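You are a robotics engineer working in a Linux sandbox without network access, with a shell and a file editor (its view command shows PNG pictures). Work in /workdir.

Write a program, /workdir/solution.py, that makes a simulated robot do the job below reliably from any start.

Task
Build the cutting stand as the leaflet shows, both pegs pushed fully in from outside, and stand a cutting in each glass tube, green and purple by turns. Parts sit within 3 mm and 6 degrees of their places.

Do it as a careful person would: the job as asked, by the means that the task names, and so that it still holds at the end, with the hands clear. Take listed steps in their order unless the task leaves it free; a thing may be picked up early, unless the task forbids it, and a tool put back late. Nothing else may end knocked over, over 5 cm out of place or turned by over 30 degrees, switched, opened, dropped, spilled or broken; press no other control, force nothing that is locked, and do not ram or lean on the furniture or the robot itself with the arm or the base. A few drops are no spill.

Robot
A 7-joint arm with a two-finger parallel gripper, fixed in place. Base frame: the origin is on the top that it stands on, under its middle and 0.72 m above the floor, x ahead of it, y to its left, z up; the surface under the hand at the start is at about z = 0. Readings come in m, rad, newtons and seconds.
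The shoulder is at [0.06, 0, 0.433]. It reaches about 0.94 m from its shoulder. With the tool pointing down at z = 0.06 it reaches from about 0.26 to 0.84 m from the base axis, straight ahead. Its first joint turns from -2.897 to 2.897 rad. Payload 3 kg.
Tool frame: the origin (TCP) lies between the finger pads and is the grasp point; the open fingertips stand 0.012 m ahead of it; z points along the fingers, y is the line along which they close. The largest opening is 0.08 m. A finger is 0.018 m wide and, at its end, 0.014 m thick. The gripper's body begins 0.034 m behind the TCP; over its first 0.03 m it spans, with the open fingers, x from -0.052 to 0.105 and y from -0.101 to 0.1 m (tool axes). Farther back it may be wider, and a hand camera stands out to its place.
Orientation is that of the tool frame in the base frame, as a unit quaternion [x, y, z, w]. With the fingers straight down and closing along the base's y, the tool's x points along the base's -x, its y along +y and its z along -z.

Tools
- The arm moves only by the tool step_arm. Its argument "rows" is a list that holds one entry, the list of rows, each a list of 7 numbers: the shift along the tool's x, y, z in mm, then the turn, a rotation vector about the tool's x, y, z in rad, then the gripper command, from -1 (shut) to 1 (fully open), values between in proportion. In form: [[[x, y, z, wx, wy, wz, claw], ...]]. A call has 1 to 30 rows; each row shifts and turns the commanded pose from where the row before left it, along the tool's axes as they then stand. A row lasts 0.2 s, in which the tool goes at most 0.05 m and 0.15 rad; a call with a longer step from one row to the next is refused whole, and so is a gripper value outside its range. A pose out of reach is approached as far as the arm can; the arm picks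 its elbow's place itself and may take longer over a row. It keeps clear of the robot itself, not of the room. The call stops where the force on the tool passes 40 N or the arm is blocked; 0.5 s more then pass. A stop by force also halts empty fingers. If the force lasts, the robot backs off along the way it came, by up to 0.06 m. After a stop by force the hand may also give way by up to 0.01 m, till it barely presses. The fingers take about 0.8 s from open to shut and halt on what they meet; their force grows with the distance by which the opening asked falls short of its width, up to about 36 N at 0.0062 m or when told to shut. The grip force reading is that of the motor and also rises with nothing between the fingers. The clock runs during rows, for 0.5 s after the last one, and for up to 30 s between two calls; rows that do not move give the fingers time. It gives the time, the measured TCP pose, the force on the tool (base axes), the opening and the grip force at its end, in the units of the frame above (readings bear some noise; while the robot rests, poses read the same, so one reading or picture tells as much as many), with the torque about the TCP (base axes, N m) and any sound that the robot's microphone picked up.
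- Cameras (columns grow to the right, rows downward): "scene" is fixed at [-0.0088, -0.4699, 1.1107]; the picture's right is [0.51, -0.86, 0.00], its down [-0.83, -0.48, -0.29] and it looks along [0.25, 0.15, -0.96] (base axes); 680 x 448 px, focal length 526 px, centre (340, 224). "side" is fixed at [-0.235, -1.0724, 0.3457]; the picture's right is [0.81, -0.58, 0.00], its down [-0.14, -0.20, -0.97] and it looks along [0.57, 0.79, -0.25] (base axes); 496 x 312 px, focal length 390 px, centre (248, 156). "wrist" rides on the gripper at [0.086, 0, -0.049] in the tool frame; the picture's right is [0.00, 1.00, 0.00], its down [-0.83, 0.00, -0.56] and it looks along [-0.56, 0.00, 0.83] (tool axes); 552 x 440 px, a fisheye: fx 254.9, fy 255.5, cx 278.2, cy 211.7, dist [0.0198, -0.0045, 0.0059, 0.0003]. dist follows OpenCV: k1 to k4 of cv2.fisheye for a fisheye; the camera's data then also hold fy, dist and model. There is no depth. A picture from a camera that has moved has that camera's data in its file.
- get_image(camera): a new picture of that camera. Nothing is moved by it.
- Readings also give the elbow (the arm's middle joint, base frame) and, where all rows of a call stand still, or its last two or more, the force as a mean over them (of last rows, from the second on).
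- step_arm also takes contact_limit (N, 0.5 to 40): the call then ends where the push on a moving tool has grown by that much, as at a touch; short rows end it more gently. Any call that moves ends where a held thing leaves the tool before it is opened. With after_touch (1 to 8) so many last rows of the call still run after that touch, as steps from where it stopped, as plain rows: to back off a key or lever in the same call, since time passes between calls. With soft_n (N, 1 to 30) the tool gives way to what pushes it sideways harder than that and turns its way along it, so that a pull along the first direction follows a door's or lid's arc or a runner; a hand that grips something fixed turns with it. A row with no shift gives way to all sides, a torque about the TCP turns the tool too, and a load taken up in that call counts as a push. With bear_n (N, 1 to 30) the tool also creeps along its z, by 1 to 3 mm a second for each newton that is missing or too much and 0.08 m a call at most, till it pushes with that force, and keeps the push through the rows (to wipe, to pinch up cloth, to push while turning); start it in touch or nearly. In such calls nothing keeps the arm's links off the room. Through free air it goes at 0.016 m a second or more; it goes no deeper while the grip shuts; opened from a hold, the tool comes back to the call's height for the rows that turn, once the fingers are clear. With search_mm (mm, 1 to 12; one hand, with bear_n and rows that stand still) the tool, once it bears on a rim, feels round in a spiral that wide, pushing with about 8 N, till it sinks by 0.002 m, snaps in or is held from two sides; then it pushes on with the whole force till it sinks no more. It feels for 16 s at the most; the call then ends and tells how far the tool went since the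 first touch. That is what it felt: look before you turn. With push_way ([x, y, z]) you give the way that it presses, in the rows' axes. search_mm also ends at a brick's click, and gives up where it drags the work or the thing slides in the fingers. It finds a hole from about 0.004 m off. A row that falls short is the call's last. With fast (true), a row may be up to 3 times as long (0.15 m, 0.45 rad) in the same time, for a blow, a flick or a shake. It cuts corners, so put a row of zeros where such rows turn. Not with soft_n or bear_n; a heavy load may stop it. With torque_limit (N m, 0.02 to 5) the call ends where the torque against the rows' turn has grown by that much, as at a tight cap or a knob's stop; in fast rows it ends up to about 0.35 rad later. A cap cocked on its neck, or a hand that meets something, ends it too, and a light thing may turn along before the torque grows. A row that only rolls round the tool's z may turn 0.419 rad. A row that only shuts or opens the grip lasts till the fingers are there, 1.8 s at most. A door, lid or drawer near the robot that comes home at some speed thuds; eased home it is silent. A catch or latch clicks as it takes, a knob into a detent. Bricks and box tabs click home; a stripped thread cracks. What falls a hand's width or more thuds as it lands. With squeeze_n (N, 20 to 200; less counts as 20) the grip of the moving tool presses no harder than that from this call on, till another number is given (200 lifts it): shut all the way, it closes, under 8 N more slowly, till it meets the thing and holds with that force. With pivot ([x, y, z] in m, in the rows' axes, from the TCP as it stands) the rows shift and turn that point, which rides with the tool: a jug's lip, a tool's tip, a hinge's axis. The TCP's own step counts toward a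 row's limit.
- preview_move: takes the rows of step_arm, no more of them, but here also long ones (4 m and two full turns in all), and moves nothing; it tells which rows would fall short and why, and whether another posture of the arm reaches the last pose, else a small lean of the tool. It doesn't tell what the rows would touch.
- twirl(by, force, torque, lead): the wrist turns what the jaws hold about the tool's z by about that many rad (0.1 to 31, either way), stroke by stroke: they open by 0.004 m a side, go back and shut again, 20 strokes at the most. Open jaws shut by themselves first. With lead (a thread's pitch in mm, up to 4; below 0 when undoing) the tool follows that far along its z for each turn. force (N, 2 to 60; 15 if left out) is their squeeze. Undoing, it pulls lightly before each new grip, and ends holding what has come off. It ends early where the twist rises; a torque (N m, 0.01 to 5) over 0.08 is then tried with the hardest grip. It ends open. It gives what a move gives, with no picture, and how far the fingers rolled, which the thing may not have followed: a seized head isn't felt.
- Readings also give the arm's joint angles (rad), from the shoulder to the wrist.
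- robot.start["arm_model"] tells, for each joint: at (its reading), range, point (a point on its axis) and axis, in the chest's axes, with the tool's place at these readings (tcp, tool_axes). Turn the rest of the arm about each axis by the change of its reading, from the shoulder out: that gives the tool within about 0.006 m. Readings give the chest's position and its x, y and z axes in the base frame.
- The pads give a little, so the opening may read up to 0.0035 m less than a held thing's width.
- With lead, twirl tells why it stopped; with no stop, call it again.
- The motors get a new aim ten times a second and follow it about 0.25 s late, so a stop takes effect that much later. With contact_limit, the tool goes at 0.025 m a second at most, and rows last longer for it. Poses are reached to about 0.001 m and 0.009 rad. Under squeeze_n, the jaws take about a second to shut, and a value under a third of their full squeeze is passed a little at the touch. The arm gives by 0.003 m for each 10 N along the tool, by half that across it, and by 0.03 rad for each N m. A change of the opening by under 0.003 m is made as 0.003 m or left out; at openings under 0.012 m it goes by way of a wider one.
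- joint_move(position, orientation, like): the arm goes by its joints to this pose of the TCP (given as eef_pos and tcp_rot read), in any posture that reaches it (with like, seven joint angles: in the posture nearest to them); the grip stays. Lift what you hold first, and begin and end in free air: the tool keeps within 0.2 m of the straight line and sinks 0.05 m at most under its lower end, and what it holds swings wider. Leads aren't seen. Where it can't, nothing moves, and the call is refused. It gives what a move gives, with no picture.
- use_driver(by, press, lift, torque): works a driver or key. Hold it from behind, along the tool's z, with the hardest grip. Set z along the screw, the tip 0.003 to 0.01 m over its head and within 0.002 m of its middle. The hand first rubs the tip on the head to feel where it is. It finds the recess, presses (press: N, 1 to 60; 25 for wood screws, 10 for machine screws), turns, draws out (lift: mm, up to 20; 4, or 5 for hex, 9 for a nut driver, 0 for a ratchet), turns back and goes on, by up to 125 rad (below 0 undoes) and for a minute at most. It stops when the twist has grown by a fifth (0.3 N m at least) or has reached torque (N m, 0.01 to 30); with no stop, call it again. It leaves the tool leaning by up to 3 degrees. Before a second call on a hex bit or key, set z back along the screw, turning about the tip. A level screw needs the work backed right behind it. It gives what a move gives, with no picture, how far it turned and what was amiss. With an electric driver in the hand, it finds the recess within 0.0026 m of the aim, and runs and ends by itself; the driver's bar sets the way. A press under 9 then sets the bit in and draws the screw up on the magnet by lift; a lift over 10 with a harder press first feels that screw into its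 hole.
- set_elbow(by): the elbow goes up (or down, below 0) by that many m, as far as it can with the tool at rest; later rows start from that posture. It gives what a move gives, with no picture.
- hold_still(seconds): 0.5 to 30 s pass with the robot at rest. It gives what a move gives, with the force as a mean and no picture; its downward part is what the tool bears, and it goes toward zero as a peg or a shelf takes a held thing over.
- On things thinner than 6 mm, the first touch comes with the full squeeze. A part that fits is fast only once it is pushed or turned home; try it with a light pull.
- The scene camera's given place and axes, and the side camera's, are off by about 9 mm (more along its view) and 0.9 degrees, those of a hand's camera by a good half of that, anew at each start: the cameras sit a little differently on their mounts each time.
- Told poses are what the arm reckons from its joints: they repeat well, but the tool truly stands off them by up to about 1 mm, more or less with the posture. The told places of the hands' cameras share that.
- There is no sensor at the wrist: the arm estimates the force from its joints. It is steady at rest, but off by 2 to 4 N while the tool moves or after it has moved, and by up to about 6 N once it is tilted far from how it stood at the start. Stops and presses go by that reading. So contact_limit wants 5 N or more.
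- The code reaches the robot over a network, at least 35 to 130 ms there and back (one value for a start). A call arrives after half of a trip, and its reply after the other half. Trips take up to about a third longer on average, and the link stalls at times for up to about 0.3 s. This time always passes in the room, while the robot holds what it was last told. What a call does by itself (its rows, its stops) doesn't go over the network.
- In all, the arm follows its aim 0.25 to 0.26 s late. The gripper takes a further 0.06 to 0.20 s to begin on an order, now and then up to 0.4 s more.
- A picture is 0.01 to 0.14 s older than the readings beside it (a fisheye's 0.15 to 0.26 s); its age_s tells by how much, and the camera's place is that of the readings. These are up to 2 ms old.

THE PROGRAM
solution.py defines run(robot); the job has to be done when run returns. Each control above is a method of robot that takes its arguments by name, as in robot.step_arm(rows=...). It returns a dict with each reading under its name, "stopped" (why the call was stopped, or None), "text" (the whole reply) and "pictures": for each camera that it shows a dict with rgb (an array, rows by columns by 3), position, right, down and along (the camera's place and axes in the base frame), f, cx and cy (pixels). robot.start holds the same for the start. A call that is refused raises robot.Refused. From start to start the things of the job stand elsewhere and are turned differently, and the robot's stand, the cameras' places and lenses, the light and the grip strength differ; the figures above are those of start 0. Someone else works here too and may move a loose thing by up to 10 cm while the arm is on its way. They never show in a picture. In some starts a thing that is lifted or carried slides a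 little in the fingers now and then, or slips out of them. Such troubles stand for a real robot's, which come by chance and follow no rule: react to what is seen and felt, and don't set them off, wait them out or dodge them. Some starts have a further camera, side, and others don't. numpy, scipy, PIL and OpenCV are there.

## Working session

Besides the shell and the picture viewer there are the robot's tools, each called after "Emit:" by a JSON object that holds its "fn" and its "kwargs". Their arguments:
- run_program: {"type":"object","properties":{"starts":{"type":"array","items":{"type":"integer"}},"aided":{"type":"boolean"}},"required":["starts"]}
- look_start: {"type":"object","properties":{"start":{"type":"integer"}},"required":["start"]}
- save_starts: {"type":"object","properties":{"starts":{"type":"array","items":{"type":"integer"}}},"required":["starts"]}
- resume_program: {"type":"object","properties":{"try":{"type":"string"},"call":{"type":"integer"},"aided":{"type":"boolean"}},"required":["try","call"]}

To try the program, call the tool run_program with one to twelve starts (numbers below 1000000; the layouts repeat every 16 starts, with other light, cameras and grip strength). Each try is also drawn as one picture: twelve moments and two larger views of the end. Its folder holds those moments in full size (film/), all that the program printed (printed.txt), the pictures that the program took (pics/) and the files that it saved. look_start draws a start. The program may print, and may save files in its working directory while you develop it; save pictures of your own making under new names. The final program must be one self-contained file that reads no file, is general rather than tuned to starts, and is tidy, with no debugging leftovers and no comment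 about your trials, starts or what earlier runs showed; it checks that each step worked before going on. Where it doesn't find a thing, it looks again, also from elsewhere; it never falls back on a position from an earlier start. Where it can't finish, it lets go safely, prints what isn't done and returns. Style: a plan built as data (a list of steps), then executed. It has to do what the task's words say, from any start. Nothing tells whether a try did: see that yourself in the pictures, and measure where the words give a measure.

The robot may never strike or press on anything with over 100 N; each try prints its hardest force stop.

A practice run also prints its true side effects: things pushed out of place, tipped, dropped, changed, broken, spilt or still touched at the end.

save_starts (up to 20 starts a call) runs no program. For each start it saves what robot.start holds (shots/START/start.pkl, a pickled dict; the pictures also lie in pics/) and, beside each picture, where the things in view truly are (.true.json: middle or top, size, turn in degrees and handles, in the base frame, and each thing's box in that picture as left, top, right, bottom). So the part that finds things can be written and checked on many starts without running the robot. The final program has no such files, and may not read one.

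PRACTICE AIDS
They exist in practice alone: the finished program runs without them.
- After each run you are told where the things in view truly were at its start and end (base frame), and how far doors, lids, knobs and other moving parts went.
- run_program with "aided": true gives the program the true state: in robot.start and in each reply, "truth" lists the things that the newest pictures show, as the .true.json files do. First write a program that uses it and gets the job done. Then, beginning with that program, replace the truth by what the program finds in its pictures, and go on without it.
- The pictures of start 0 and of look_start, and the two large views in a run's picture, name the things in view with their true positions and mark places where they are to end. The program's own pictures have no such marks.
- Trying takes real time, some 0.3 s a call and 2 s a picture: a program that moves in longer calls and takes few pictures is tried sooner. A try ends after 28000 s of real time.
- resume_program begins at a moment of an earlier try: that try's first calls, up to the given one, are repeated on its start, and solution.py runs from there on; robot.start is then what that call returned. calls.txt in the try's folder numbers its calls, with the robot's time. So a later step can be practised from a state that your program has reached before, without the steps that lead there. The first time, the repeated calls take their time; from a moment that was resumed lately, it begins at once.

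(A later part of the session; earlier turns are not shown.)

```bash
cd /workdir && cat src/50* src/55*
```

```text
# ---------------------------------------------------------------- grips

# T is the tool's pose in the part's axes; the fingers come at the part with this opening and close to this width.
Grip = collections.namedtuple("Grip", "T width opening cost")
TIPS = {"end": [(0, 0, -TENON)], "rail": [(-END_AT, 0, -5), (END_AT, 0, -5)], "peg": [(24, 0, 0)],
        "tube": [(0, 0, 0)], "cutting": [(0, 0, 0)]}    # the points that go in first


def grips_at(point, closing, tilt, width, cost, spare=14):
    """The two grips, one each way round, that point down the part's z and then lean about the closing direction."""
    T = frame(np.array(point) * MM, -EZ, np.cross(closing, -EZ)) @ pose(turn=tilt * DEG * EY)
    return [Grip(T @ turned(turn), width * MM, (width + spare) * MM, cost) for turn in (0, np.pi)]


def fingertip(tilt):
    """How far the fingers' lowest corner lies under the TCP, in mm, when the tool leans by so many degrees."""
    return 12 * np.cos(tilt * DEG) + 9.5 * np.abs(np.sin(tilt * DEG))


def poor_sight(kind, grip):
    """A cost for a grip with which the hand's camera sees the part's tips badly."""
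    camera, tips = grip.T @ CAMERA, np.array(TIPS[kind]) * MM
    if kind == "rail":
        slots = carry(inv(camera), tips)
        return 1.2 * (np.abs(np.arctan2(slots[:, 1], slots[:, 2]) / DEG + 12).min() > 27)
    return (max(26 - np.arccos(unit(camera[:3, 3] - tips[0])[2]) / DEG, 0) / 12) ** 2


@functools.lru_cache(None)
def grips(kind):
    """All the grips that are worth trying on a kind of part."""
    found = []
    if kind == "end":
        for tilt in steps(90, 15):
            found += grips_at((0, 0, 86), EX, tilt, 11.8, 0, 16)
            for x in steps(10, 2.5) if tilt else [0]:
                found += grips_at((x, 0, 88), EY, tilt, 28, 1 + abs(x) / 10)
    elif kind == "rail":
        for x, tilt, above in itertools.product(steps(96, 8), steps(50, 10), (-8.5, -3.5)):
            found += grips_at((x, 0, above + fingertip(tilt)), EY, tilt, 56, (x / 45) ** 2 + 1.5 * (above > -5), 12)
    elif kind == "base":        # a finger in each of two cups
        return [grip for x in (-20, 20, -60, 60) for grip in grips_at((x, 0, 8), EX, 0, 14, abs(x) / 20, 12)]
    elif kind == "tray":        # across the ends' holder
        return [grip for x, tilt in itertools.product(range(-15, 106, 15), steps(30, 15))
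                for grip in grips_at((x, -90.2, 13 + fingertip(tilt)), EY, tilt, 39.5, abs(x) / 60 + abs(tilt) / 30)]
    elif kind == "peg":
        for tilt, back in itertools.product(steps(60, 15), (0, 3)):
            x = -2 - back - fingertip(90 - abs(tilt)) * (tilt <= 0) - 12 * (tilt > 0)
            found += grips_at((x, 0, fingertip(tilt) - 5.2), EY, tilt, 14, 0.1 * back, 12)
        for tilt in steps(75, 15):
            found += grips_at((4, 0, fingertip(tilt) - 5.2), EX, tilt, 39.5, 1, 12)
        return [grip._replace(T=pose(turn=quarter * np.pi / 2 * EX) @ grip.T) for quarter in range(4) for grip in found]
    else:
        for yaw, tilt in itertools.product(range(0, 180, 15), steps(90, 15)):
            found += grips_at((0, 0, TUBE_LENGTH - 13), heading(yaw * DEG), tilt, 2 * TUBE_RADIUS, 0)
    found = [grip._replace(cost=grip.cost + poor_sight(kind, grip)) for grip in found]
    if kind == "rail":
        found += [grip._replace(T=pose(turn=np.pi * EX) @ grip.T) for grip in found]
    return found


def skewed_grips(kind):
    """Grips that are set a little askew and open less widely, for a part in a tight spot."""
    usual, draw = grips(kind), np.random.default_rng(0)
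    offsets = draw.uniform(-1, 1, (8000, 6)) * spread([2, 3, 1.5], [15, 7, 15]) - spread([0, 0, 1.5], 0)
    spares = draw.choice([0.006, 0.01], len(offsets))
    return [Grip(grip.T @ change, grip.width, grip.width + spare, grip.cost + 3 * np.linalg.norm(change - np.eye(4)))
            for grip, change, spare in zip(itertools.cycle(usual), pose(offsets[:, :3], offsets[:, 3:]), spares)]


def stem_tools(cutting, ways):
    """Poses of the tool in a cutting's axes. Each way gives, in mm and degrees: the height on the stem, the roll round
    it from straight above, the tilt towards the leaves, the skew, how far the fingers reach under the stem, and a turn.
    """
    height, roll, tilt, skew, under, turn = np.asarray(ways, float).T
    down = frame((0, 0, 0), EZ, 0.01 * EX - cutting.at()[2, :3])
    x = -6 * np.clip(tilt / 15, -1, 1)
    z = (fingertip(tilt) - under + x * np.sin(tilt * DEG)) / np.cos(tilt * DEG)
    return (down @ pose(np.outer(height * MM, EZ), np.outer(roll * DEG, EZ)) @ frame((0, 0, 0), EX, EZ)
            @ turned(skew * DEG) @ pose(turn=np.outer(tilt * DEG, EY)) @ pose(-MM * np.column_stack([x, 0 * x, z]))
            @ turned(np.pi * (turn > 0)))


def stem_grips(cutting):
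    """Firm grips on a cutting's stem, with which it can be stood in a tube."""
    lying = abs(cutting.at()[2, 2]) < 0.7
    ways = np.array(list(itertools.product((116, 106, 94, 80), steps(16, 4) if lying else range(0, 360, 15),
                                           range(-60, 16, 15), [0], (4.5, 7, 10) if lying else [10], (0, 1))))
    costs = (116 - ways[:, 0]) / 30 + lying * np.abs(ways[:, 1]) / 20 + 0.12 * (10 - ways[:, 4])
    tools = stem_tools(cutting, ways)
    costs += 1.5 * ((tools @ CAMERA)[:, 2, 3] > LEAF_AT * MM)       # the leaves would hide the stem from the camera
    return [Grip(T, 2 * STEM_RADIUS * MM, 0.016, cost) for T, cost in zip(tools, costs)]


def scant_grips(cutting, room):
    """The grips that find the most room on a cutting in a tight spot; they only serve to move it elsewhere."""
    draw, found = np.random.default_rng(0), []
    for skew, opening in ((6, 0.014), (28, 0.024)):
        hand, own = hand_shape(opening), Room([cutting])
        high = np.array([124, 35, 60, skew, 6, 1])
        low = np.array([6, -35, -60, -skew, 2, -1])
        ways = draw.uniform(low, high, (4000, 6))
        for scale in 0.1 * 0.65 ** np.arange(6):
            tools = cutting.at() @ stem_tools(cutting, ways)
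            gaps = np.minimum((room.gaps(tools, hand, 0.012) - room.least.clip(-0.004)).min(1), own.gap(tools, hand) + 0.004)
            gaps = np.minimum(gaps, 0.3 * spare_reach(tools) - 0.002).clip(None, 0.004) + 0.3 * MM * ways[:, 4]
            best = ways[np.argsort(-gaps)[:50]]
            costs = 3 + skew / 20 - best[:, 4] / 3
            found += [Grip(T, 2 * STEM_RADIUS * MM, opening, cost) for T, cost in zip(stem_tools(cutting, best), costs)]
            ways = np.clip(np.repeat(best, 12, 0) + scale * (high - low) * draw.normal(size=(600, 6)), low, high)
    return found


def pinched(kind, T, grip):
    """The pose in the tool's axes that a part at T takes as the pads close on it."""
    across = T[1, :3]
    if kind in ("tube", "cutting"):
        normal = T[:3, :3] @ unit(across * [1, 1, 0])
    else:
        normal = T[:3, :3] @ np.round(across)
    T = pose(turn=np.cross(normal, EY)) @ T
    return moved(T, -EY * carry(T, np.zeros(3) if kind == "cutting" else grip.T[:3, 3]))


# ---------------------------------------------------------------- ways to take a part and to put it

Take = collections.namedtuple("Take", "part grip approach lift q cost")
Put = collections.namedtuple("Put", "goal way retreat q cost")
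Slide = collections.namedtuple("Slide", "grip goal q cost")
Seat = collections.namedtuple("Seat", "goals way")      # goals(grip) gives the part's poses and their costs


def shifted(T, shifts):
    return [moved(T, shift) for shift in shifts]


class Planner:
    """Finds how a part can be taken from where it is and put at a seat, with the bench as it stands."""

    def __init__(self, bench, part):
        self.bench, self.part = bench, part
        self.room = bench.room([part])
        self.outside = bench.room([part] + bench.group(bench.base) + [bench.board] * (part.kind == "tube"))
        self.brush = (4 if part.kind == "cutting" else 1) * MM      # how far the part's blocks may be cut into

    def hand_tightness(self, tools, options):
        """For tool poses, each with its grip, how tight it is for the open hand, and how far from upright."""
        cost = np.where(spare_reach(tools) > 0, 0.6 * np.arccos(-tools[:, 2, 2].clip(-1, 1)) ** 2, np.inf)
        openings = np.array([grip.opening for grip in options])
        for opening in np.unique(openings):
            some = (openings == opening) & np.isfinite(cost)
            cost[some] += self.room.tightness(tools[some], hand_shape(opening))
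        return cost

    def lifts(self):
        """Ways, as shifts, by which the part itself gets free: straight up, or a little up, aside and up."""
        T, shape = self.part.at(), self.part.shape
        resting = self.room.gaps(T[None], shape)[0].clip(None, 0) - 1.5 * self.brush

        def rise(shift, heights, clear):
            return next((shift + h * EZ for h in heights if self.room.gap(moved(T, shift + h * EZ)[None], shape)[0] > clear),
                        shift + heights[-1] * EZ)

        free = rise(0 * EZ, (0.012, 0.026, 0.048), 0.003)
        ways = [[free]] + [[free, free + far * heading(yaw_of(T) + angle * DEG)]
                           for far in (0.03, 0.06, 0.11) for angle in range(0, 360, 45)]
        found = []
        for way in ways:
            way = way + [rise(way[-1], (0.05, 0.075, 0.1, 0.13), SWING_MARGIN)]
            poses = line_up(shifted(T, [0 * EZ] + way), 0.006)
            cost = self.room.tightness(poses, shape, resting).max() + self.room.tightness(poses[-1:], shape)[0]
            found.append((cost + (len(way) > 2) * (1 + 5 * np.linalg.norm(way[1][:2])), way))
        return sorted((entry for entry in found if np.isfinite(entry[0])), key=lambda entry: entry[0])

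    def ways_out(self, tool, hand, T, more=()):
        """The ways, as shifts, by which the open hand gets clear of the part at T, each with its cost."""
        own, back = Room([Body("own", self.part.shape, T)]), -tool[:3, 2]
        if self.part.kind == "cutting" and T[2, 2] > 0.7:       # a rising hand would lift it by its leaves
            level = unit(back * [1, 1, 0])
            ways = [[0.06 * level], [0.045 * level, 0.045 * level + 0.06 * back], [0.045 * level, 0.045 * level + 0.07 * EZ]]
        else:
            ways = [[0.06 * back], [0.06 * EZ], [0.025 * back, 0.025 * back + 0.06 * EZ]]
        for way in (*ways, *more):
            poses = line_up(shifted(tool, [0 * EZ] + way), 0.006)
            cost, gaps = self.room.tightness(poses, hand)[2:].max(), own.gap(poses, hand)
            if np.isfinite(cost) and gaps.min() > min(gaps[0], 0) - self.brush and self.room.gap(poses[-1:], hand)[0] > 0.005:
                yield cost, way

    def take(self, grip, lifts):
        """How to come at the part with a grip and to lift it; None where that can't be done."""
        tool, hand = self.part.at() @ grip.T, hand_shape(grip.opening)
        for extra, lift in lifts:
            tight = self.room.tightness(line_up(shifted(tool, [0 * EZ] + lift), 0.008), hand_shape(grip.width))
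            if np.isfinite(tight.max()):
                for cost, way in self.ways_out(tool, hand, self.part.at(), [lift]):
                    effort, q = self.room.posture_path(shifted(tool, way[::-1] + [0 * EZ] + lift), [(hand, np.eye(4))])
                    if q is not None:
                        return Take(self.part, grip, way[::-1], lift, q[0], extra + tight[2:].max() + cost + effort)
                return None
        return None

    def put(self, grip, goal, way):
        """How to bring the part to a goal along a way of shifts, and to leave it there; None where that can't be done."""
        tool, shape = goal @ grip.T, self.part.shape
        loads = [(hand_shape(grip.width), np.eye(4)), (shape, inv(grip.T))]
        poses = line_up(shifted(tool, way + [0 * EZ]), 0.008)
        resting = self.outside.gaps(goal[None], shape)[0].clip(0) - 2 * MM
        tight = self.room.tightness(poses, loads[0][0]).max() + self.outside.tightness(poses @ loads[1][1], shape, resting).max()
        if np.isfinite(tight):
            for cost, retreat in self.ways_out(tool, hand_shape(grip.opening), goal):
                effort, q = self.room.posture_path(shifted(tool, way + [0 * EZ] + retreat), loads)
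                return None if q is None else Put(goal, way, retreat, q[0], tight + cost + effort)
        return None

    def goals(self, options, seat):
        """Every pair of a grip and a goal at which the hand has room, as (cost, index of the grip, goal)."""
        entries = [(cost, index, goal) for index, grip in enumerate(options) for goal, cost in zip(*seat.goals(grip))]
        costs, indices, goals = (np.array(column) for column in zip(*entries))
        tools = goals @ np.array([grip.T for grip in options])[indices]
        costs = costs + self.hand_tightness(tools, [options[index] for index in indices])
        return [entry for entry in zip(costs, indices, goals) if np.isfinite(entry[0])]

    def best_put(self, options, seat):
        """The best of these grips for putting the part at a seat, and how to do it; (None, None) if none will do."""
        grip, best = None, None
        for cost, index, goal in sorted(self.goals(options, seat), key=lambda entry: entry[0]):
            if best and cost > best.cost - 0.1:
                break
            put = self.put(options[index], goal, seat.way)
            if put and (not best or cost + put.cost < best.cost):
                grip, best = options[index], put._replace(cost=cost + put.cost)
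        return grip, best

    def best_take(self, options, seat):
        """The best way to take the part such that it can then be put at the seat; None if there is none."""
        tools, lifts, own = self.part.at() @ np.array([grip.T for grip in options]), self.lifts(), Room([self.part])
        costs = np.array([grip.cost for grip in options]) + self.hand_tightness(tools, options)
        for failed in self.bench.tried:
            costs += 2 * np.exp(-np.linalg.norm((tools - failed)[:, :3] * [2, 2, 2, 40], axis=(1, 2)))
        order = [index for index in np.argsort(costs)[:np.isfinite(costs).sum()]
                 if own.gap(tools[index, None], hand_shape(options[index].opening))[0] > MM - self.brush]
        takes, puts, best, tried = {}, {}, None, 0
        for batch in np.array_split(order, len(order) // 120 + 1) if order and lifts else ():
            if best:
                break
            pairs = [(costs[batch[k]] + cost, batch[k], goal) for cost, k, goal in self.goals([options[i] for i in batch], seat)]
            for cost, index, goal in sorted(pairs, key=lambda entry: entry[0]):
                if best and (cost > best.cost - 0.5 or tried > 60):
                    break
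                key = np.round(goal @ options[index].T, 3).tobytes()
                if takes.get(index, True) is None or puts.get(key, True) is None:
                    continue
                tried += bool(best)
                if index not in takes:
                    takes[index] = self.take(options[index], lifts)
                if takes[index] and key not in puts:
                    puts[key] = self.put(options[index], goal, seat.way)
                if takes[index] and puts[key] and (not best or cost + takes[index].cost + puts[key].cost < best.cost):
                    best = takes[index]._replace(cost=cost + takes[index].cost + puts[key].cost)
        return best

    def slide(self, options, goal):
        """The best way to slide the part over the table to a goal with one of these grips; None if there is none."""
        group, found = self.bench.group(self.part), []
        room, riders = self.bench.room(group), Room(group[1:] + [self.bench.table])
        for grip in options:
            hand, (start, end) = hand_shape(grip.opening), np.array([self.part.at(), goal]) @ grip.T
            corners = [moved(start, 0.06 * EZ), start, end, moved(end, 0.06 * EZ)]
            cost = grip.cost + room.tightness(line_up(corners), hand).max() + riders.tightness(start[None], hand)[0]
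            effort, q = room.posture_path(corners, [(hand, np.eye(4))]) if np.isfinite(cost) else (np.inf, None)
            if q is not None:
                found.append(Slide(grip, goal, q[0], cost + effort))
        return min(found, key=lambda slide: slide.cost, default=None)

    def elbow_room(self, origin, points):
        """A short slide that takes these points of the part (mm) away from the robot; None if they have room enough."""
        bench, T = self.bench, self.part.T
        goals = np.array([T] + [moved(origin @ turned(yaw * DEG), far * heading(way * DEG))
                                for far in (0.02, 0.042) for way in range(0, 360, 30) for yaw in steps(24, 6)])
        places = (np.array([[x, y, 0, 1000] for x, y in points]) * MM @ goals.transpose(0, 2, 1))[..., :3] * [1, 1, 0] + 0.09 * EZ
        tall = [body for body in bench.bodies if body.kind in ("tube", "leaflet", "cutting")]
        robot, others = (ball_gaps(places, np.zeros(len(points)), Room(bodies).blocks).min(2) for bodies in ([bench.mounting], tall))
        if robot[0].min() > 0.078:
            return None
        cost = (((0.125 - robot).clip(0) / 0.03) ** 2 + ((0.07 - others).clip(0) / 0.03) ** 2).sum(1)
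        cost += np.linalg.norm((goals - T)[:, :3] * [0.5, 0.5, 0, 8], axis=(1, 2))
        room = bench.room(bench.group(self.part) + [bench.table])
        for index in np.argsort(cost)[:(cost < cost[0] - 1).sum()]:
            gaps = room.gap(line_up([T, goals[index]], 0.005, 0.03), self.part.shape)
            slide = gaps.min() >= min(gaps[0], 0.01) and gaps[-1] > 0.01 and self.slide(grips(self.part.kind), goals[index])
            if slide:
                return slide
        return None

    def parking(self):
        """A seat on a free part of the table, or for a tube in its rack, from which the part can be taken anew."""
        bench, part = self.bench, self.part
        if part.kind == "tube":
            holes = [bench.board.T @ spot(x, 0, SHEET + 1, yaw) for x in RACK_HOLES for yaw in range(0, 360, 30)]
            return Seat(lambda grip: (holes, np.zeros(len(holes))), [0.125 * EZ])
        row = np.linspace(bench.tray.T[:3, 3], bench.board.T[:3, 3], 16)
        spots = (row[:, None] + np.outer(steps(0.24, 0.04), bench.board.T[:3, 1])).reshape(-1, 3) * [1, 1, 0]
        free = ball_gaps(spots[:, None] + 0.03 * EZ, np.zeros(1), bench.room([part, bench.table]).blocks).min((1, 2))
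        cost = ((np.linalg.norm(spots, axis=1) - 0.52) / 0.15) ** 2 + ((0.17 - free).clip(0) / 0.03) ** 2
        up = part.at()[2, :3]
        if part.kind != "cutting":
            ups = [np.round(up / np.abs(up).max() / 1.999)]
        else:
            ups = np.array([unit(up * [1, 1, 0])] if abs(up[2]) < 0.7 else [EX, -EX, EY, -EY]) + 0.08 * EZ
        goals, costs = [], []
        for up, index, yaw in itertools.product(ups, np.argsort(cost)[:4], np.arange(12) * 30 * DEG):
            T = turned(yaw) @ inv(frame((0, 0, 0), up, np.roll(up, 1)))
            middles, axes, half = placed(T[None], part.shape)
            lowest = (middles[:, 2] - (np.abs(axes[:, 2]) * half).sum(1)).min()
            for drop in np.array([1.2, 7, 14, 24]) * MM:
                goals.append(moved(T, spots[index] - middles[0] * [1, 1, 0] + (drop - lowest) * EZ))
                costs.append(cost[index] - 30 * lowest + 300 * drop + (part.kind == "cutting") * (1 + T[:3, 2] @ unit(spots[index])))
        return Seat(lambda grip: (goals, costs), [0.06 * EZ])
```

```bash
cd /workdir && cat src/70*
```

```text
# ---------------------------------------------------------------- what stands where

FLAT = spread([8, 8, 0.8], [0.25, 0.25, 4])     # a thing that lies on the table, its place roughly known
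MOUNT_SPREAD = spread([5, 5, 9], 0.8)
GOOD_MATCH = 0.74
CUTTINGS = {"green": 3, "purple": 2}
BOARD_AREA = ((-190, 190), (-40, 300), 20)      # mm; where the cuttings are looked for first
# The ways in which a kind of part may rest on a level surface.
RESTS = {"end": [spot(0, 0, TENON), spot(0, 0, 5.9) @ pose(turn=np.pi / 2 * EY)], "rail": [spot(0, 0, RAIL_THICK / 2)],
         "peg": [spot(0, 0, 6.9)], "tube": [np.eye(4), spot(0, 0, TUBE_RADIUS) @ pose(turn=np.pi / 2 * EY)]}


def in_axes(T, wide):
    """A spread, as seen from the axes T."""
    return np.sqrt(wide.reshape(2, 3) ** 2 @ T[:3, :3] ** 2).ravel()


def middle_of(body):
    return placed(body.at()[None], body.shape)[0].mean(0)


class Bench:
    """The things on the table as far as they are known, and ways to look at them and to get about among them."""

    def __init__(self, arm):
        self.arm = arm
        self.table, self.mounting = Body("table", table_shape()), Body("mounting", mounting_shape())
        self.bodies = [self.table, self.mounting]
        self.board, self.tray = Body("board", board_shape()), Body("tray", tray_shape())
        self.base, self.leaflet = Body("base", base_shape()), Body("leaflet", leaflet_shape())
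        self.parts = [Body("lower rail", rail_shape(40.6), spot(0, 0, 20), self.tray, "rail"),
                      Body("top rail", rail_shape(28.8), spot(0, 87, 20), self.tray, "rail")]
        self.parts += [Body("end", end_shape(), spot(x, -90, 26, 90), self.tray) for x in (5, 85)]
        self.parts += [Body("peg", peg_shape(), spot(x, -92.5, 15, 90), self.tray) for x in (-112, -67)]
        self.parts += [Body("tube", tube_shape(), spot(x, 0, SHEET), self.board) for x in RACK_HOLES]
        self.counter = Body("counter", counter_shape(), parent=self.board)
        self.rests = {self.board: np.eye(4), self.tray: np.eye(4), self.base: spot(0, 0, BASE_TOP), self.leaflet: LEAFLET_LEAN}
        self.sightings = []
        self.tried = []         # poses of the tool at which taking a part has failed
        self.haunts = {}        # for each lost thing, a block round the place where it may be

    def group(self, body):
        """A body with all that ride on it."""
        return [body] + [b for b in self.parts if b is not body and body in b.chain()]

    def held(self):
        return [body for body in self.bodies if body.parent is self.arm.hand]

    def room(self, without=()):
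        return Room([body for body in self.bodies if body.parent is not self.arm.hand and body not in without])

    def loads(self):
        return [(self.arm.hand.shape, np.eye(4))] + [(body.shape, body.T) for body in self.held()]

    def air(self):
        """The room for quick moves: it also spares the places where lost things may be."""
        return Room([body for body in self.bodies if body.parent is not self.arm.hand] + list(self.haunts.values()))

    def go(self, q):
        """Takes the arm to a posture through free air."""
        arm, barred = self.arm, []
        for _ in range(6):
            route = self.air().route(arm.q, q, self.loads(), barred)
            if route is None:
                break
            for stop, straight in route:
                start = arm.q
                if not (arm.glide([forward(stop)[0]], touch=12) if straight else arm.swing(stop)):
                    break
            else:
                return
            if arm.stopped and self.held() and arm.width < arm.opening + 0.0007:
                raise Trouble("the part in the hand was lost on the way")
            if arm.stopped:
                arm.glide([forward((arm.q + start) / 2)[0]], touch=15)
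                raise Trouble("the arm met something on its way")
            barred.append(np.array([start, stop]))
        raise Trouble("no free way for the arm")

    def vantage(self, points, distance, taken=(), floor=0.0, steep=1.0, facing=None, stem=None):
        """A posture from which the hand's camera sees these points, from another side than the views taken.

        floor is the tool's least height; facing is the normal of a plane that shouldn't be seen edge-on; stem is the
        direction of a line that is best seen square-on.
        """
        centre, lens = points.mean(0), self.arm.first["wrist"]
        sides = [EZ] + [np.cos(up * DEG) * heading(round_ * DEG) + np.sin(up * DEG) * EZ
                        for up in (75, 60, 45, 30) for round_ in range(0, 360, 30)]
        options = list(itertools.product(sides, (1, 0.75, 1.35), np.arange(8) * 45 * DEG))
        side, scale, roll = (np.array(column) for column in zip(*options))
        cameras = np.array([frame(centre + s * k * distance, -s, np.cross(s, EX + 0.01 * EY)) for s, k, _ in options])
        tools = cameras @ turned(roll) @ inv(CAMERA)
        cost = 2 * np.abs(np.log(scale)) + steep * np.arccos(side[:, 2]) ** 2
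        if facing is not None:
            cost += 5 * (np.abs(side @ facing) < 0.24)
        for view in taken:
            cost += 3 * np.exp((side @ unit(view.eye - centre) - 1) / 0.12) + 0.3 * tools[:, :3, 0] @ view.tool[:3, 0]
        if stem is not None:
            cost += 4 * (side @ stem) ** 2
            for view in taken:
                cost += 4 * (unit(np.cross(side, stem)) @ unit(np.cross(view.eye - centre, stem))) ** 4
        room, loads = self.air(), self.loads()
        able = np.nonzero((spare_reach(tools) > 0) & (tools[:, 2, 3] > floor))[0]
        able = able[room.load_gap(tools[able], loads) > SWING_MARGIN]
        least, best = np.inf, None
        for index in able[np.argsort(cost[able])][:260]:
            if cost[index] > least:
                break
            total = cost[index] + 6 * (1 - lens.imagined(tools[index]).shows(points, self.bodies).mean())
            if total < least:
                effort, path = room.posture_path([tools[index]], loads, self.arm.q)
                if total + 0.6 * effort < least:
                    least, best = total + 0.6 * effort, path[0]
        if best is None:
            raise Trouble("no place to look from")
        return best

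    def look_at(self, points, *wishes, **more):
        self.go(self.vantage(points, *wishes, **more))
        return self.arm.look()

    @staticmethod
    def patch(T, x, y, z):
        """A grid of points in a body's axes, given by their ranges in mm."""
        return carry(T, np.array(list(itertools.product(np.linspace(*x, 5), np.linspace(*y, 4), [z]))) * MM)

    @staticmethod
    def outline(body):
        """Points on and just over a body."""
        corners = np.array(list(itertools.product((-1, 1), repeat=3)))
        points = np.concatenate([block[:3] + corners * (block[3:] + MM) for block in body.shape.blocks])
        if body.kind == "cutting":
            points = np.concatenate([SPINE[::2], LEAVES[::4]])
        return carry(body.at(), points)

    # ------------------------------------------------------------ the first survey

    def spy(self, body, views, centre, reach, yaws, cell):
        """Looks for a large thing with its riders in each of the views, and notes where it shows in them."""
        members = [b for b in self.group(body) if b.kind not in ("peg", "tube", "cutting")]
        others = [b for b in self.bodies if b not in members]
        place, seen = body.T, False
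        for view in views:
            best, sighting = GOOD_MATCH, None
            for T in [place] + [T for _, T in scan(members, [self.rests[body]], centre, reach, yaws, [view], cell, 3)]:
                if any(gap(T, b.T)[0] < 0.17 for b in (self.board, self.tray, self.base) if b in others):
                    continue
                body.T = T
                found = fit([view], [(body, T, spread(8, [1, 1, 4]))], others + members, (5, 3, 2))
                match = pooled({member: found[member] for member in members})
                quality = match.share * match.count / (match.count + 0.04 * len(body.shape.points) + 1)
                if quality > best:
                    points = thinned(np.concatenate([view.edges(b, others + members)[:, 2] for b in members]), 16)
                    best, place = quality, self.levelled(body)
                    sighting = (view, body, carry(inv(body.T), points), view.project(points))
            if sighting:
                seen = True
                self.sightings.append(sighting)
        body.T = place
        return seen

    def levelled(self, body):
        """The pose in which a large thing would rest exactly."""
        T = turned(yaw_of(body.T)) @ self.rests[body]
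        T[:2, 3] = body.T[:2, 3]
        return T

    def calibrate(self, views):
        """Sets the cameras' mounts and the large things' places so that they agree with the sightings and the views."""
        mounts = list(dict.fromkeys(view.mount for view, _, _, _ in self.sightings))
        large = {body: self.levelled(body) for body in self.rests}

        def misses(x):
            for mount, (shift, turn) in zip(mounts, x[3 * len(large):].reshape(-1, 2, 3) * MOUNT_SPREAD.reshape(2, 3)):
                mount.T = pose(shift, turn)
            for (body, T), (dx, dy, yaw) in zip(large.items(), 0.03 * x.reshape(-1, 3)):
                body.T = turned(yaw) @ T
                body.T[:3, 3] = T[:3, 3] + [dx, dy, 0]
            return np.concatenate([(view.project(carry(body.T, points)) - pixels).ravel()
                                   for view, body, points, pixels in self.sightings] + [x])

        misses(least_squares(misses, np.zeros(3 * len(large) + 6 * len(mounts)), loss="soft_l1", max_nfev=40).x)
        free = [(b, self.levelled(b), spread(4, 1) if b is self.leaflet else FLAT) for b in large]
        return fit(views, free + [(mount, np.eye(4), MOUNT_SPREAD) for mount in mounts], self.bodies, (4, 3, 2, 2))

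    def find_layout(self):
        """Finds the board, the tray, the base and the leaflet roughly, from high above."""
        arm, scene = self.arm, self.arm.first["scene"]
        middle = scene.on_level(scene.centre, 0)
        if arm.T[2, 3] < 0.35:
            arm.glide([moved(arm.T, (0.36 - arm.T[2, 3]) * EZ)], 0.1)
        ceiling = Body("unknown", Shape(opaque=False).solid([-2000, -2000, 0], [2000, 2000, 290]))
        ceiling.T = frame(SHOULDER * [1, 1, 0], EZ, middle - SHOULDER) @ spot(2130, 0, 0)
        self.bodies.append(ceiling)
        places = [middle + 0.25 * heading(angle * DEG) * (angle > 0) for angle in (0, 360, 120, 240, 60, 180, 300)]
        views, taken = [scene], []
        for place in places:
            taken.append(self.look_at(self.patch(pose(place), (-200, 200), (-200, 200), 0), 0.52, taken[-1:], 0.33, 3))
            views = views[len(taken) > 1:] + [taken[-1], arm.look("scene")]
            for body in (self.board, self.tray, self.base):
                if body not in self.bodies and self.spy(body, views, middle, 0.65, np.arange(120) * 3 * DEG, 0.004):
                    self.bodies += self.group(body)
            if self.board in self.bodies and self.leaflet not in self.bodies:
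                behind, yaws = carry(self.board.T, [-0.28, 0.25, 0]), yaw_of(self.board.T) + steps(24, 2) * DEG
                if self.spy(self.leaflet, views + taken[:-1], behind, 0.26, yaws, 0.004):
                    self.bodies.append(self.leaflet)
            missing = [body.name for body in self.rests if body not in self.bodies]
            if not missing:
                self.bodies[self.bodies.index(ceiling)] = self.counter
                return taken
            views = views[:1] if len(taken) == 1 else []
        raise Trouble("not found: " + ", ".join(missing))

    def survey(self):
        """Measures where everything stands, and with that how the cameras truly sit."""
        views = self.find_layout()
        tour = [(self.tray, ((-130, 130), (-110, 110), 25), 0.27, 2), (self.base, ((-135, 135), (-40, 40), 1), 0.26, 1),
                (self.board, BOARD_AREA, 0.36, 4)]
        for body, area, distance, count in tour:
            taken, facing = [], body.T[:3, 1] if body is self.board else None
            for _ in range(count):
                taken.append(self.look_at(self.patch(body.T, *area), distance, taken, 0.2, 1, facing))
                self.spy(body, taken[-1:], body.T[:3, 3], 0.13, yaw_of(body.T) + steps(30, 1.5) * DEG, 0.002)
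            views += taken
        self.calibrate(views + [self.arm.look("scene")])
        self.counter.ride(None)
        if self.base.T[:2, 0] @ self.base.T[:2, 3] < 0:
            self.base.T = self.base.T @ turned(np.pi)
        self.find_plants(views[-5:])

    def find_plants(self, views):
        """Finds the cuttings on and around the board, with further views if some don't show in these."""
        centre, racked = carry(self.board.T, [0, 0.13, 0.05]), [self.board.T @ spot(x, 115, SHEET) for x in RACK_HOLES]
        for colour, count in CUTTINGS.items():
            found = find_cuttings(colour, views, self.bodies, centre, 0.42, racked)
            for _ in range(3):
                if len(found) < count:
                    views = views + [self.look_at(self.patch(self.board.T, *BOARD_AREA), 0.4, views, 0.24, 0.5, self.board.T[:3, 1])]
                    found = max(find_cuttings(colour, views, self.bodies, centre, 0.42, racked), found, key=len)
            for cutting in found[:count]:
                self.bodies.append(cutting)
                x, y, _ = carry(inv(self.board.T), middle_of(cutting))
                cutting.ride(self.board if max(abs(x), abs(y - 0.065)) < 0.13 else None)
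            self.parts += found[:count] + [Body(f"{colour} cutting", cutting_shape(), self.board.T, None, "cutting", colour)
                                           for _ in range(count - len(found))]

    # ------------------------------------------------------------ things that have moved

    def suspect(self, body, stray):
        """Keeps quick moves away from where a thing may be: up to stray (mm) from its last place."""
        axes = turned(yaw_of(body.at()))
        points = carry(inv(axes), np.concatenate([self.outline(member) for member in self.group(body)])) / MM
        self.haunts[body] = Body("haunt", Shape().solid(points.min(0) - [stray, stray, 500], points.max(0) + [stray, stray, 0]), axes)

    def lose(self, body):
        """Notes that a thing isn't where it was thought to be."""
        if body.parent not in (self.tray, self.board):
            body.ride(None)
        gone = self.group(body)
        self.bodies = [other for other in self.bodies if other not in gone]

    def twin(self, body):
        """Whether a body stands in the place of another one of its kind."""
        return any(other.kind == body.kind and other is not body and np.linalg.norm(middle_of(other) - middle_of(body)) < 0.012
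                   for other in self.bodies)

    def spy_part(self, part, views, centre, reach):
        """Looks for a rigid part in the views; tells whether it was found."""
        last, bodies = part.T, self.bodies + [part]
        rests = [moved(rest, level * MM * EZ) for rest in RESTS[part.kind] for level in (0, SHEET, 15, BASE_TOP)]
        yaws = np.arange(0, 360, 3 if part.kind == "rail" else 7.5) * DEG
        best, place = GOOD_MATCH - 0.12, None
        for T in [last] + [T for _, T in scan([part], rests, centre, reach, yaws, views, reach / 90, 12)]:
            part.T = T
            match = fit(views, [(part, T, in_axes(T, spread([3, 3, 4], 5)))], bodies, (6, 4, 3, 2, 2))[part]
            quality = match.share * match.count / (match.count + 0.06 * len(part.shape.points) + 2)
            note("  candidate", part.name, round(quality, 2), match, show(part.T))  # dev
            if quality > best and not self.twin(part):
                best, place = quality, part.T
        part.T = last if place is None else place
        return place is not None

    def spy_cutting(self, cutting, views, centre, reach):
        """Looks for a cutting in the views; tells whether it was found."""
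        last = cutting.T
        for found in find_cuttings(cutting.colour, views, self.bodies, centre, reach + 0.09, [last]):
            cutting.T = found.T
            if not self.twin(cutting):
                return True
        cutting.T = last
        return False

    def locate(self, body):
        """Looks for a thing where it was last, and then farther and farther from there; tells whether it was found."""
        last = middle_of(body) * [1, 1, 0]
        areas = [(last, 0.15), (last, 0.3)] + [(last + 0.33 * heading(angle * DEG), 0.2) for angle in range(0, 360, 60)]
        for centre, reach in areas[:2] if body in self.rests else areas:
            views, area = [], self.patch(pose(centre), (-800 * reach, 800 * reach), (-800 * reach, 800 * reach), 20)
            with contextlib.suppress(Trouble):
                for _ in range(4 if body.kind == "cutting" else 2):
                    views.append(self.look_at(area, 0.14 + 0.8 * reach, views, 0.2))
            if len(views) < 2:
                continue
            if body in self.rests:
                found = self.spy(body, views, centre, reach, yaw_of(body.T) + steps(88, 2) * DEG, 0.003)
            else:
                found = (self.spy_cutting if body.kind == "cutting" else self.spy_part)(body, views, centre, reach)
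            note("search", body.name, found, show(body.T))  # dev
            if found:
                return True
        return False

    def moved_along(self, part):
        """Looks whether the tray or the board that a lost part was on has moved; if not, the part counts as loose."""
        carrier, place, last = part.parent, part.T, part.parent.T
        part.ride(None)
        self.suspect(carrier, 60)
        self.locate(carrier)
        del self.haunts[carrier]
        distance, angle = gap(last, carrier.T)
        if distance > 0.005 or angle > 2.5 * DEG:
            part.parent, part.T = carrier, place
        else:
            carrier.T = last
        return part.parent is not None

    def search(self, body):
        """Tries to find a lost thing again; tells whether it was found."""
        found = body.parent and self.moved_along(body) or self.locate(body)
        if found:
            self.haunts.pop(body, None)
            self.bodies += self.group(body)
        return found
```

```bash
cd /workdir && cat src/75*
```

```text
# ---------------------------------------------------------------- handling the parts

PLACED = spread([2, 2, 1.2], [0.25, 0.25, 1])           # the stand, as a close picture may show it
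RESTING = spread([3, 3, 1], [0.7, 0.7, 4])              # a loose part, likewise
IN_HAND = spread([0.45, 0.3, 0.45], 0.35)               # a held part, in the tool's axes
PLAY = {"end": spread([0.4, 0.4, 0.2], [0.3, 0.6, 1]), "rail": spread([0.4, 0.4, 0.2], [0.5, 0.1, 0.15]),
        "peg": spread([2, 0.4, 0.4], [4, 2, 2]), "tube": spread([0.6, 0.6, 0.5], [0.5, 0.5, 1])}
# How things may have moved since the last look: a loose part, the stand, a part in the fingers.
NUDGES = mixes([steps(12, 2), steps(12, 2), 0], [0, 0, steps(8, 2)])
SHOVES = mixes([steps(20, 1), steps(5, 1), 0], [0, 0, steps(1.5, 0.5)])
SLIDES = mixes([steps(6, 1), 0, steps(6, 1)], [0, steps(12, 0.5), 0])
# Pushed along its length, the stand leans on its loose ends before it slides.
LEANS = np.concatenate([shove @ (np.eye(4) + np.multiply.outer(steps(0.08, 0.01), np.outer([1, 0, 0, 0], [0, 0, 1, 0])))
                        for shove in mixes([steps(12, 1), steps(2, 1), 0], [0, 0, steps(0.5, 0.5)])])
# The opening (m) and the squeeze (N) that a grip asks for. A stem is held by its give, as a shut grip would crush it.
CLASPS = collections.defaultdict(lambda: (0.0, 200), tube=(0.0, 25), cutting=(0.002, 200))


class Handler:
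    """Takes parts, keeps track of them in the hand and lets them go."""

    def __init__(self, bench):
        self.bench, self.arm, self.base = bench, bench.arm, bench.base
        self.homes = {}         # where each part on the stand belongs, in the base's axes
        self.part = None        # the part in the hand ...
        self.grip = None        # ... the grip on it ...
        self.anchor = None      # ... and where it should be in the tool's axes
        self.view = None        # the last picture of the stand ...
        self.stand = None       # ... and its pose in it, with its lean
        self.way_out = []       # poses of the tool that lead back to free air
        self.missed = []        # things to be searched for
        self.close_ups = {}     # the last close pictures of the cutting that is to be taken next

    def lose(self, body, why, stray=30):
        """Notes that a thing has to be searched for, and gives the trouble that this is."""
        if body is self.part:
            self.part = None
        else:
            self.bench.suspect(body, stray)
        self.homes.pop(body, None)
        self.bench.lose(body)
        self.missed.append(body)
        return Trouble(f"the {body.name} {why}")

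    def holding(self):
        arm = self.arm
        return arm.squeeze > 3 and arm.width > arm.opening + 0.0007 and abs(arm.width + 0.001 - self.grip.width) < 0.0035

    def check_hold(self):
        if self.part and not self.holding():
            raise self.lose(self.part, "slipped out of the fingers")

    def glide(self, corners, touch=12):
        arrived = self.arm.glide(corners, touch=touch, rest=True)
        self.check_hold()
        return arrived

    def leave(self):
        """Takes the hand back to free air."""
        way, self.way_out = self.way_out, []
        for T in way:
            if not any(self.glide([T], touch) for touch in (10, 20)):
                raise Trouble("the hand is caught")

    # ------------------------------------------------------------ looking

    def recognise(self, part, views):
        """Measures where a loose part rests, and makes sure that the last of the views shows it there."""
        T, bodies = part.at(), self.bench.bodies
        if part.kind == "cutting":
            fit_cutting(part, views, bodies, spread([2, 2, 3], [1.5, 1.5, 10]))
            match = cutting_match(part, views[-1:], bodies)
        else:
            upright = inv(pose(T[:3, 3])) @ T
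            match, _ = track(part, part.T, in_axes(T, RESTING), inv(upright) @ NUDGES @ upright, views, bodies)
        note("recognise", part.name, match, show(inv(T) @ part.at()))  # dev
        if match.share < 0.5 or match.count < 4:
            part.put(T)
            raise self.lose(part, "isn't where it was", 60)

    def examine(self, part):
        """Measures a loose part closely, from two sides."""
        views = []
        for _ in range(2):
            views.append(self.bench.look_at(self.bench.outline(part), 0.2, views, steep=0.4, stem=part.at()[:3, 2]))
        self.recognise(part, views)
        self.close_ups = {part: views}

    def measure_held(self, view):
        part, bodies, last = self.part, self.bench.bodies, self.part.T
        if part.kind == "cutting":
            part.T, views = self.anchor, [view, self.arm.look("scene")]
            pads = frame(self.grip.T[2, 3] * EZ, EZ, np.cross(part.T[1, :3], EZ))
            wide = spread([1, 0.4, 2], [0.7, 2, 8])
            for widened in (wide, wide * [2, 1, 2, 1, 5, 2]):
                match = fit_cutting(part, views, bodies, widened, pads)
                if stem_shows(part, views, bodies, 1):
                    break
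                part.T = self.anchor
            else:
                part.T = last
        else:
            pieces = len(view.edges(part, bodies))
            if pieces < 8:
                return
            sags = pose(np.outer(np.arange(0, 26, 0.5) * MM, unit(self.arm.T[2, :3] * [-1, 0, -1])))
            for slides in (sags, SLIDES)[part.kind == "peg":]:
                match, slid = track(part, self.anchor, in_axes(part.T, IN_HAND), inv(part.T) @ slides @ part.T,
                                    [view], bodies, doubt=0.12 + 4 / pieces)
                if slid:
                    self.anchor = part.T
                if match.share > 0.7:
                    break
        note("    held", round(match.share, 2), match.count, show(part.T @ self.grip.T))  # dev

    def measure(self):
        """Looks, and measures the part in the hand and the stand with what is on it. Tells whether the stand showed."""
        view, bench, base = self.arm.look(), self.bench, self.base
        self.check_hold()
        if self.part:
            self.measure_held(view)
        jumps = LEANS if self.part and self.part.kind == "peg" else SHOVES
        riders = [(body, home, PLAY[body.kind]) for body, home in self.homes.items() if body.kind in PLAY]
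        before = {body: body.T for body in bench.group(base)}
        match, jumped = track(base, bench.levelled(base), PLACED, jumps, [view], bench.bodies, riders)
        showed = match.share > 0.55 or match.count < 15
        if match.share <= 0.55:
            for body, T in before.items():
                body.T = T
        self.view, self.stand, (x, y, _, position) = view, base.T, base.T[:3].T
        base.T = frame(position, np.cross(x, y), x)
        note("    stand", round(match.share, 2), match.count, jumped, show(base.T), "lean", round(x @ self.stand[:3, 2] / DEG, 1))  # dev
        return showed

    def find_stand(self):
        """Makes sure that the stand is where it's thought to be, if need be by a look from elsewhere."""
        if not self.measure():
            last, q = self.base.T, self.arm.q
            trouble = self.lose(self.base, "has moved", 100)
            self.tidy_up()
            if self.base not in self.bench.bodies or gap(last, self.base.T)[0] > 0.005 or gap(last, self.base.T)[1] > 2 * DEG:
                raise trouble
            self.bench.go(q)
            self.measure()

    # ------------------------------------------------------------ taking and letting go

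    def come(self, q, opening):
        """Takes the empty hand to a posture, and sets its opening."""
        if opening < self.arm.opening:
            self.arm.jaws(opening)
        self.bench.go(q)
        if opening > self.arm.opening:
            self.arm.jaws(opening)

    def fetch(self, take):
        """Takes a part, unless a last look shows it too far from where the take was planned."""
        arm, part, grip = self.arm, take.part, take.grip
        planned = part.at() @ grip.T
        self.bench.tried.append(planned)
        self.come(take.q, grip.opening)
        views = self.close_ups.pop(part, []) + [arm.look()]
        self.recognise(part, views)
        tool = part.at() @ grip.T
        if part.kind in ("tube", "cutting"):
            tool = moved(planned, carry(part.at(), grip.T[2, 3] * EZ) - carry(planned @ inv(grip.T), grip.T[2, 3] * EZ))
        distance, angle = gap(planned, tool)
        if distance > 0.005 or angle > 6 * DEG:
            self.close_ups = {part: views} if part.kind == "cutting" else {}
            self.bench.tried.pop()
            return
        self.way_out = shifted(tool, take.approach[::-1])
        self.glide(shifted(tool, take.approach + [0 * EZ]), 10)
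        if gap(arm.T, tool)[0] > 0.003:
            raise self.lose(part, "couldn't be reached")
        arm.jaws(*CLASPS[part.kind])
        self.grip = grip
        note("width", arm.width, "squeeze", arm.squeeze, "off", show(inv(tool) @ arm.T))  # dev
        if not self.holding():
            arm.jaws(grip.opening)
            raise self.lose(part, "wasn't caught")
        self.anchor = pinched(part.kind, inv(arm.T) @ part.at(), grip)
        self.part, part.parent, part.T = part, arm.hand, self.anchor
        self.way_out = shifted(arm.aim, take.lift)
        self.leave()
        self.bench.tried.pop()

    def drag(self, body, slide):
        """Slides a large thing over the table."""
        arm, bench, self.grip = self.arm, self.bench, slide.grip
        self.come(slide.q, slide.grip.opening)
        match, _ = track(body, bench.levelled(body), PLACED, NUDGES, [arm.look()], bench.bodies)
        note("drag", body.name, match, show(body.T), show(slide.goal))  # dev
        if match.share < 0.55:
            raise self.lose(body, "has moved", 100)
        tool = bench.levelled(body) @ slide.grip.T
        self.way_out = [moved(tool, 0.06 * EZ)]
        self.glide(self.way_out + [tool], 6)
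        arm.jaws(*CLASPS[body.kind])
        note("width", arm.width, "squeeze", arm.squeeze, "off", show(inv(tool) @ arm.T))  # dev
        if self.holding():
            start = arm.T
            self.glide([slide.goal @ inv(bench.levelled(body)) @ arm.aim], 15)
            body.T = arm.T @ inv(start) @ body.T
        arm.jaws(slide.grip.opening)
        self.way_out = [moved(arm.aim, 0.06 * EZ)]
        self.lose(body, "was slid aside")

    def plan_put(self, seat):
        """How to put the held part at a seat; None if it can't be done with this grip."""
        return Planner(self.bench, self.part).best_put([self.grip._replace(T=inv(self.part.T))], seat)[1]

    def release(self, retreat, parent=None):
        part, self.part = self.part, None
        part.ride(parent)
        self.arm.jaws(self.grip.opening)
        self.way_out = shifted(self.arm.aim, retreat)

    def sink(self, bottom):
        """Lowers the held tube to a height, and feels for the hole wherever it bears on a rim."""
        def short():
            return self.part.at()[2, 3] - bottom

        self.glide([moved(self.arm.aim, -(short() + 0.003) * EZ)], 7)
        stalls = 0
        for _ in range(5):
            before = short()
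            note("  short", before / MM)  # dev
            if before < 0.002 or stalls == 2:
                break
            self.arm.feel(-EZ)
            self.check_hold()
            stalls += before - short() < 0.002
        if short() > 0.024:
            raise Trouble("the tube doesn't go in")

    def park(self):
        """Puts the held part down on the table."""
        part, put = self.part, self.plan_put(Planner(self.bench, self.part).parking())
        if put is None:
            raise Trouble(f"no place to put the {part.name} down")
        self.bench.go(put.q)
        self.check_hold()
        self.measure_held(self.arm.look())
        tool = put.goal @ inv(part.T)
        self.way_out = shifted(tool, put.way)
        self.glide(self.way_out + [tool] * (part.kind != "tube"), 7)
        if part.kind == "tube":
            self.sink(put.goal[2, 3])
        self.release(put.retreat)
        self.leave()
        self.lose(part, "was put down")

    def let_go(self):
        """Puts down what is still in the hand, if need be straight below, and takes the hand clear."""
        with contextlib.suppress(*self.arm.mishaps):
            self.leave()
            if self.part:
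                self.park()
        if self.part:
            above = self.arm.aim
            self.arm.glide([moved(above, -above[2, 3] * EZ)], touch=7)
            self.release([])
            self.arm.glide([above], touch=12)

    def tidy_up(self):
        """Takes the hand to free air, and finds what has been lost."""
        self.check_hold()
        self.leave()
        while self.missed:
            self.bench.search(self.missed.pop())

    def choose(self, parts, seat):
        """The best take of one of these parts, and whether it leads to the seat or only to a better place to take it from."""
        for purpose in ("seat", "parking", "rescue"):
            takes = []
            for part in parts:
                planner = Planner(self.bench, part)
                if part.kind == "cutting":
                    options = scant_grips(part, planner.room) if purpose == "rescue" else stem_grips(part)
                else:
                    options = skewed_grips(part.kind) if purpose == "rescue" else grips(part.kind)
                takes.append(planner.best_take(options, seat if purpose == "seat" else planner.parking()))
            if any(takes):
                return min(filter(None, takes), key=lambda take: take.cost), purpose == "seat"
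        raise Trouble(f"no way to take the {parts[0].name}")

    def bring(self, name, seat):
        """Gets a part of this name into the hand, and gives the way to put it at the seat."""
        bench = self.bench
        for _ in range(10):
            self.tidy_up()
            if self.part:
                put = self.plan_put(seat) if self.part.name == name else None
                if put:
                    return put
                self.park()
                continue
            loose = [part for part in bench.parts if part.name == name and part not in self.homes]
            known = [part for part in loose if part in bench.bodies]
            if not known and not bench.search(loose[0]):
                raise Trouble(f"the {name} is nowhere to be seen")
            take, direct = self.choose(known or loose[:1], seat)
            note("take", take.part.name, direct, round(take.cost, 1), show(take.grip.T))  # dev
            if take.part.kind == "cutting" and take.part not in self.close_ups:
                self.examine(take.part)
                continue
            self.fetch(take)
            if self.part and not direct:
                self.park()
        raise Trouble(f"the {name} can't be brought to its place")
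```

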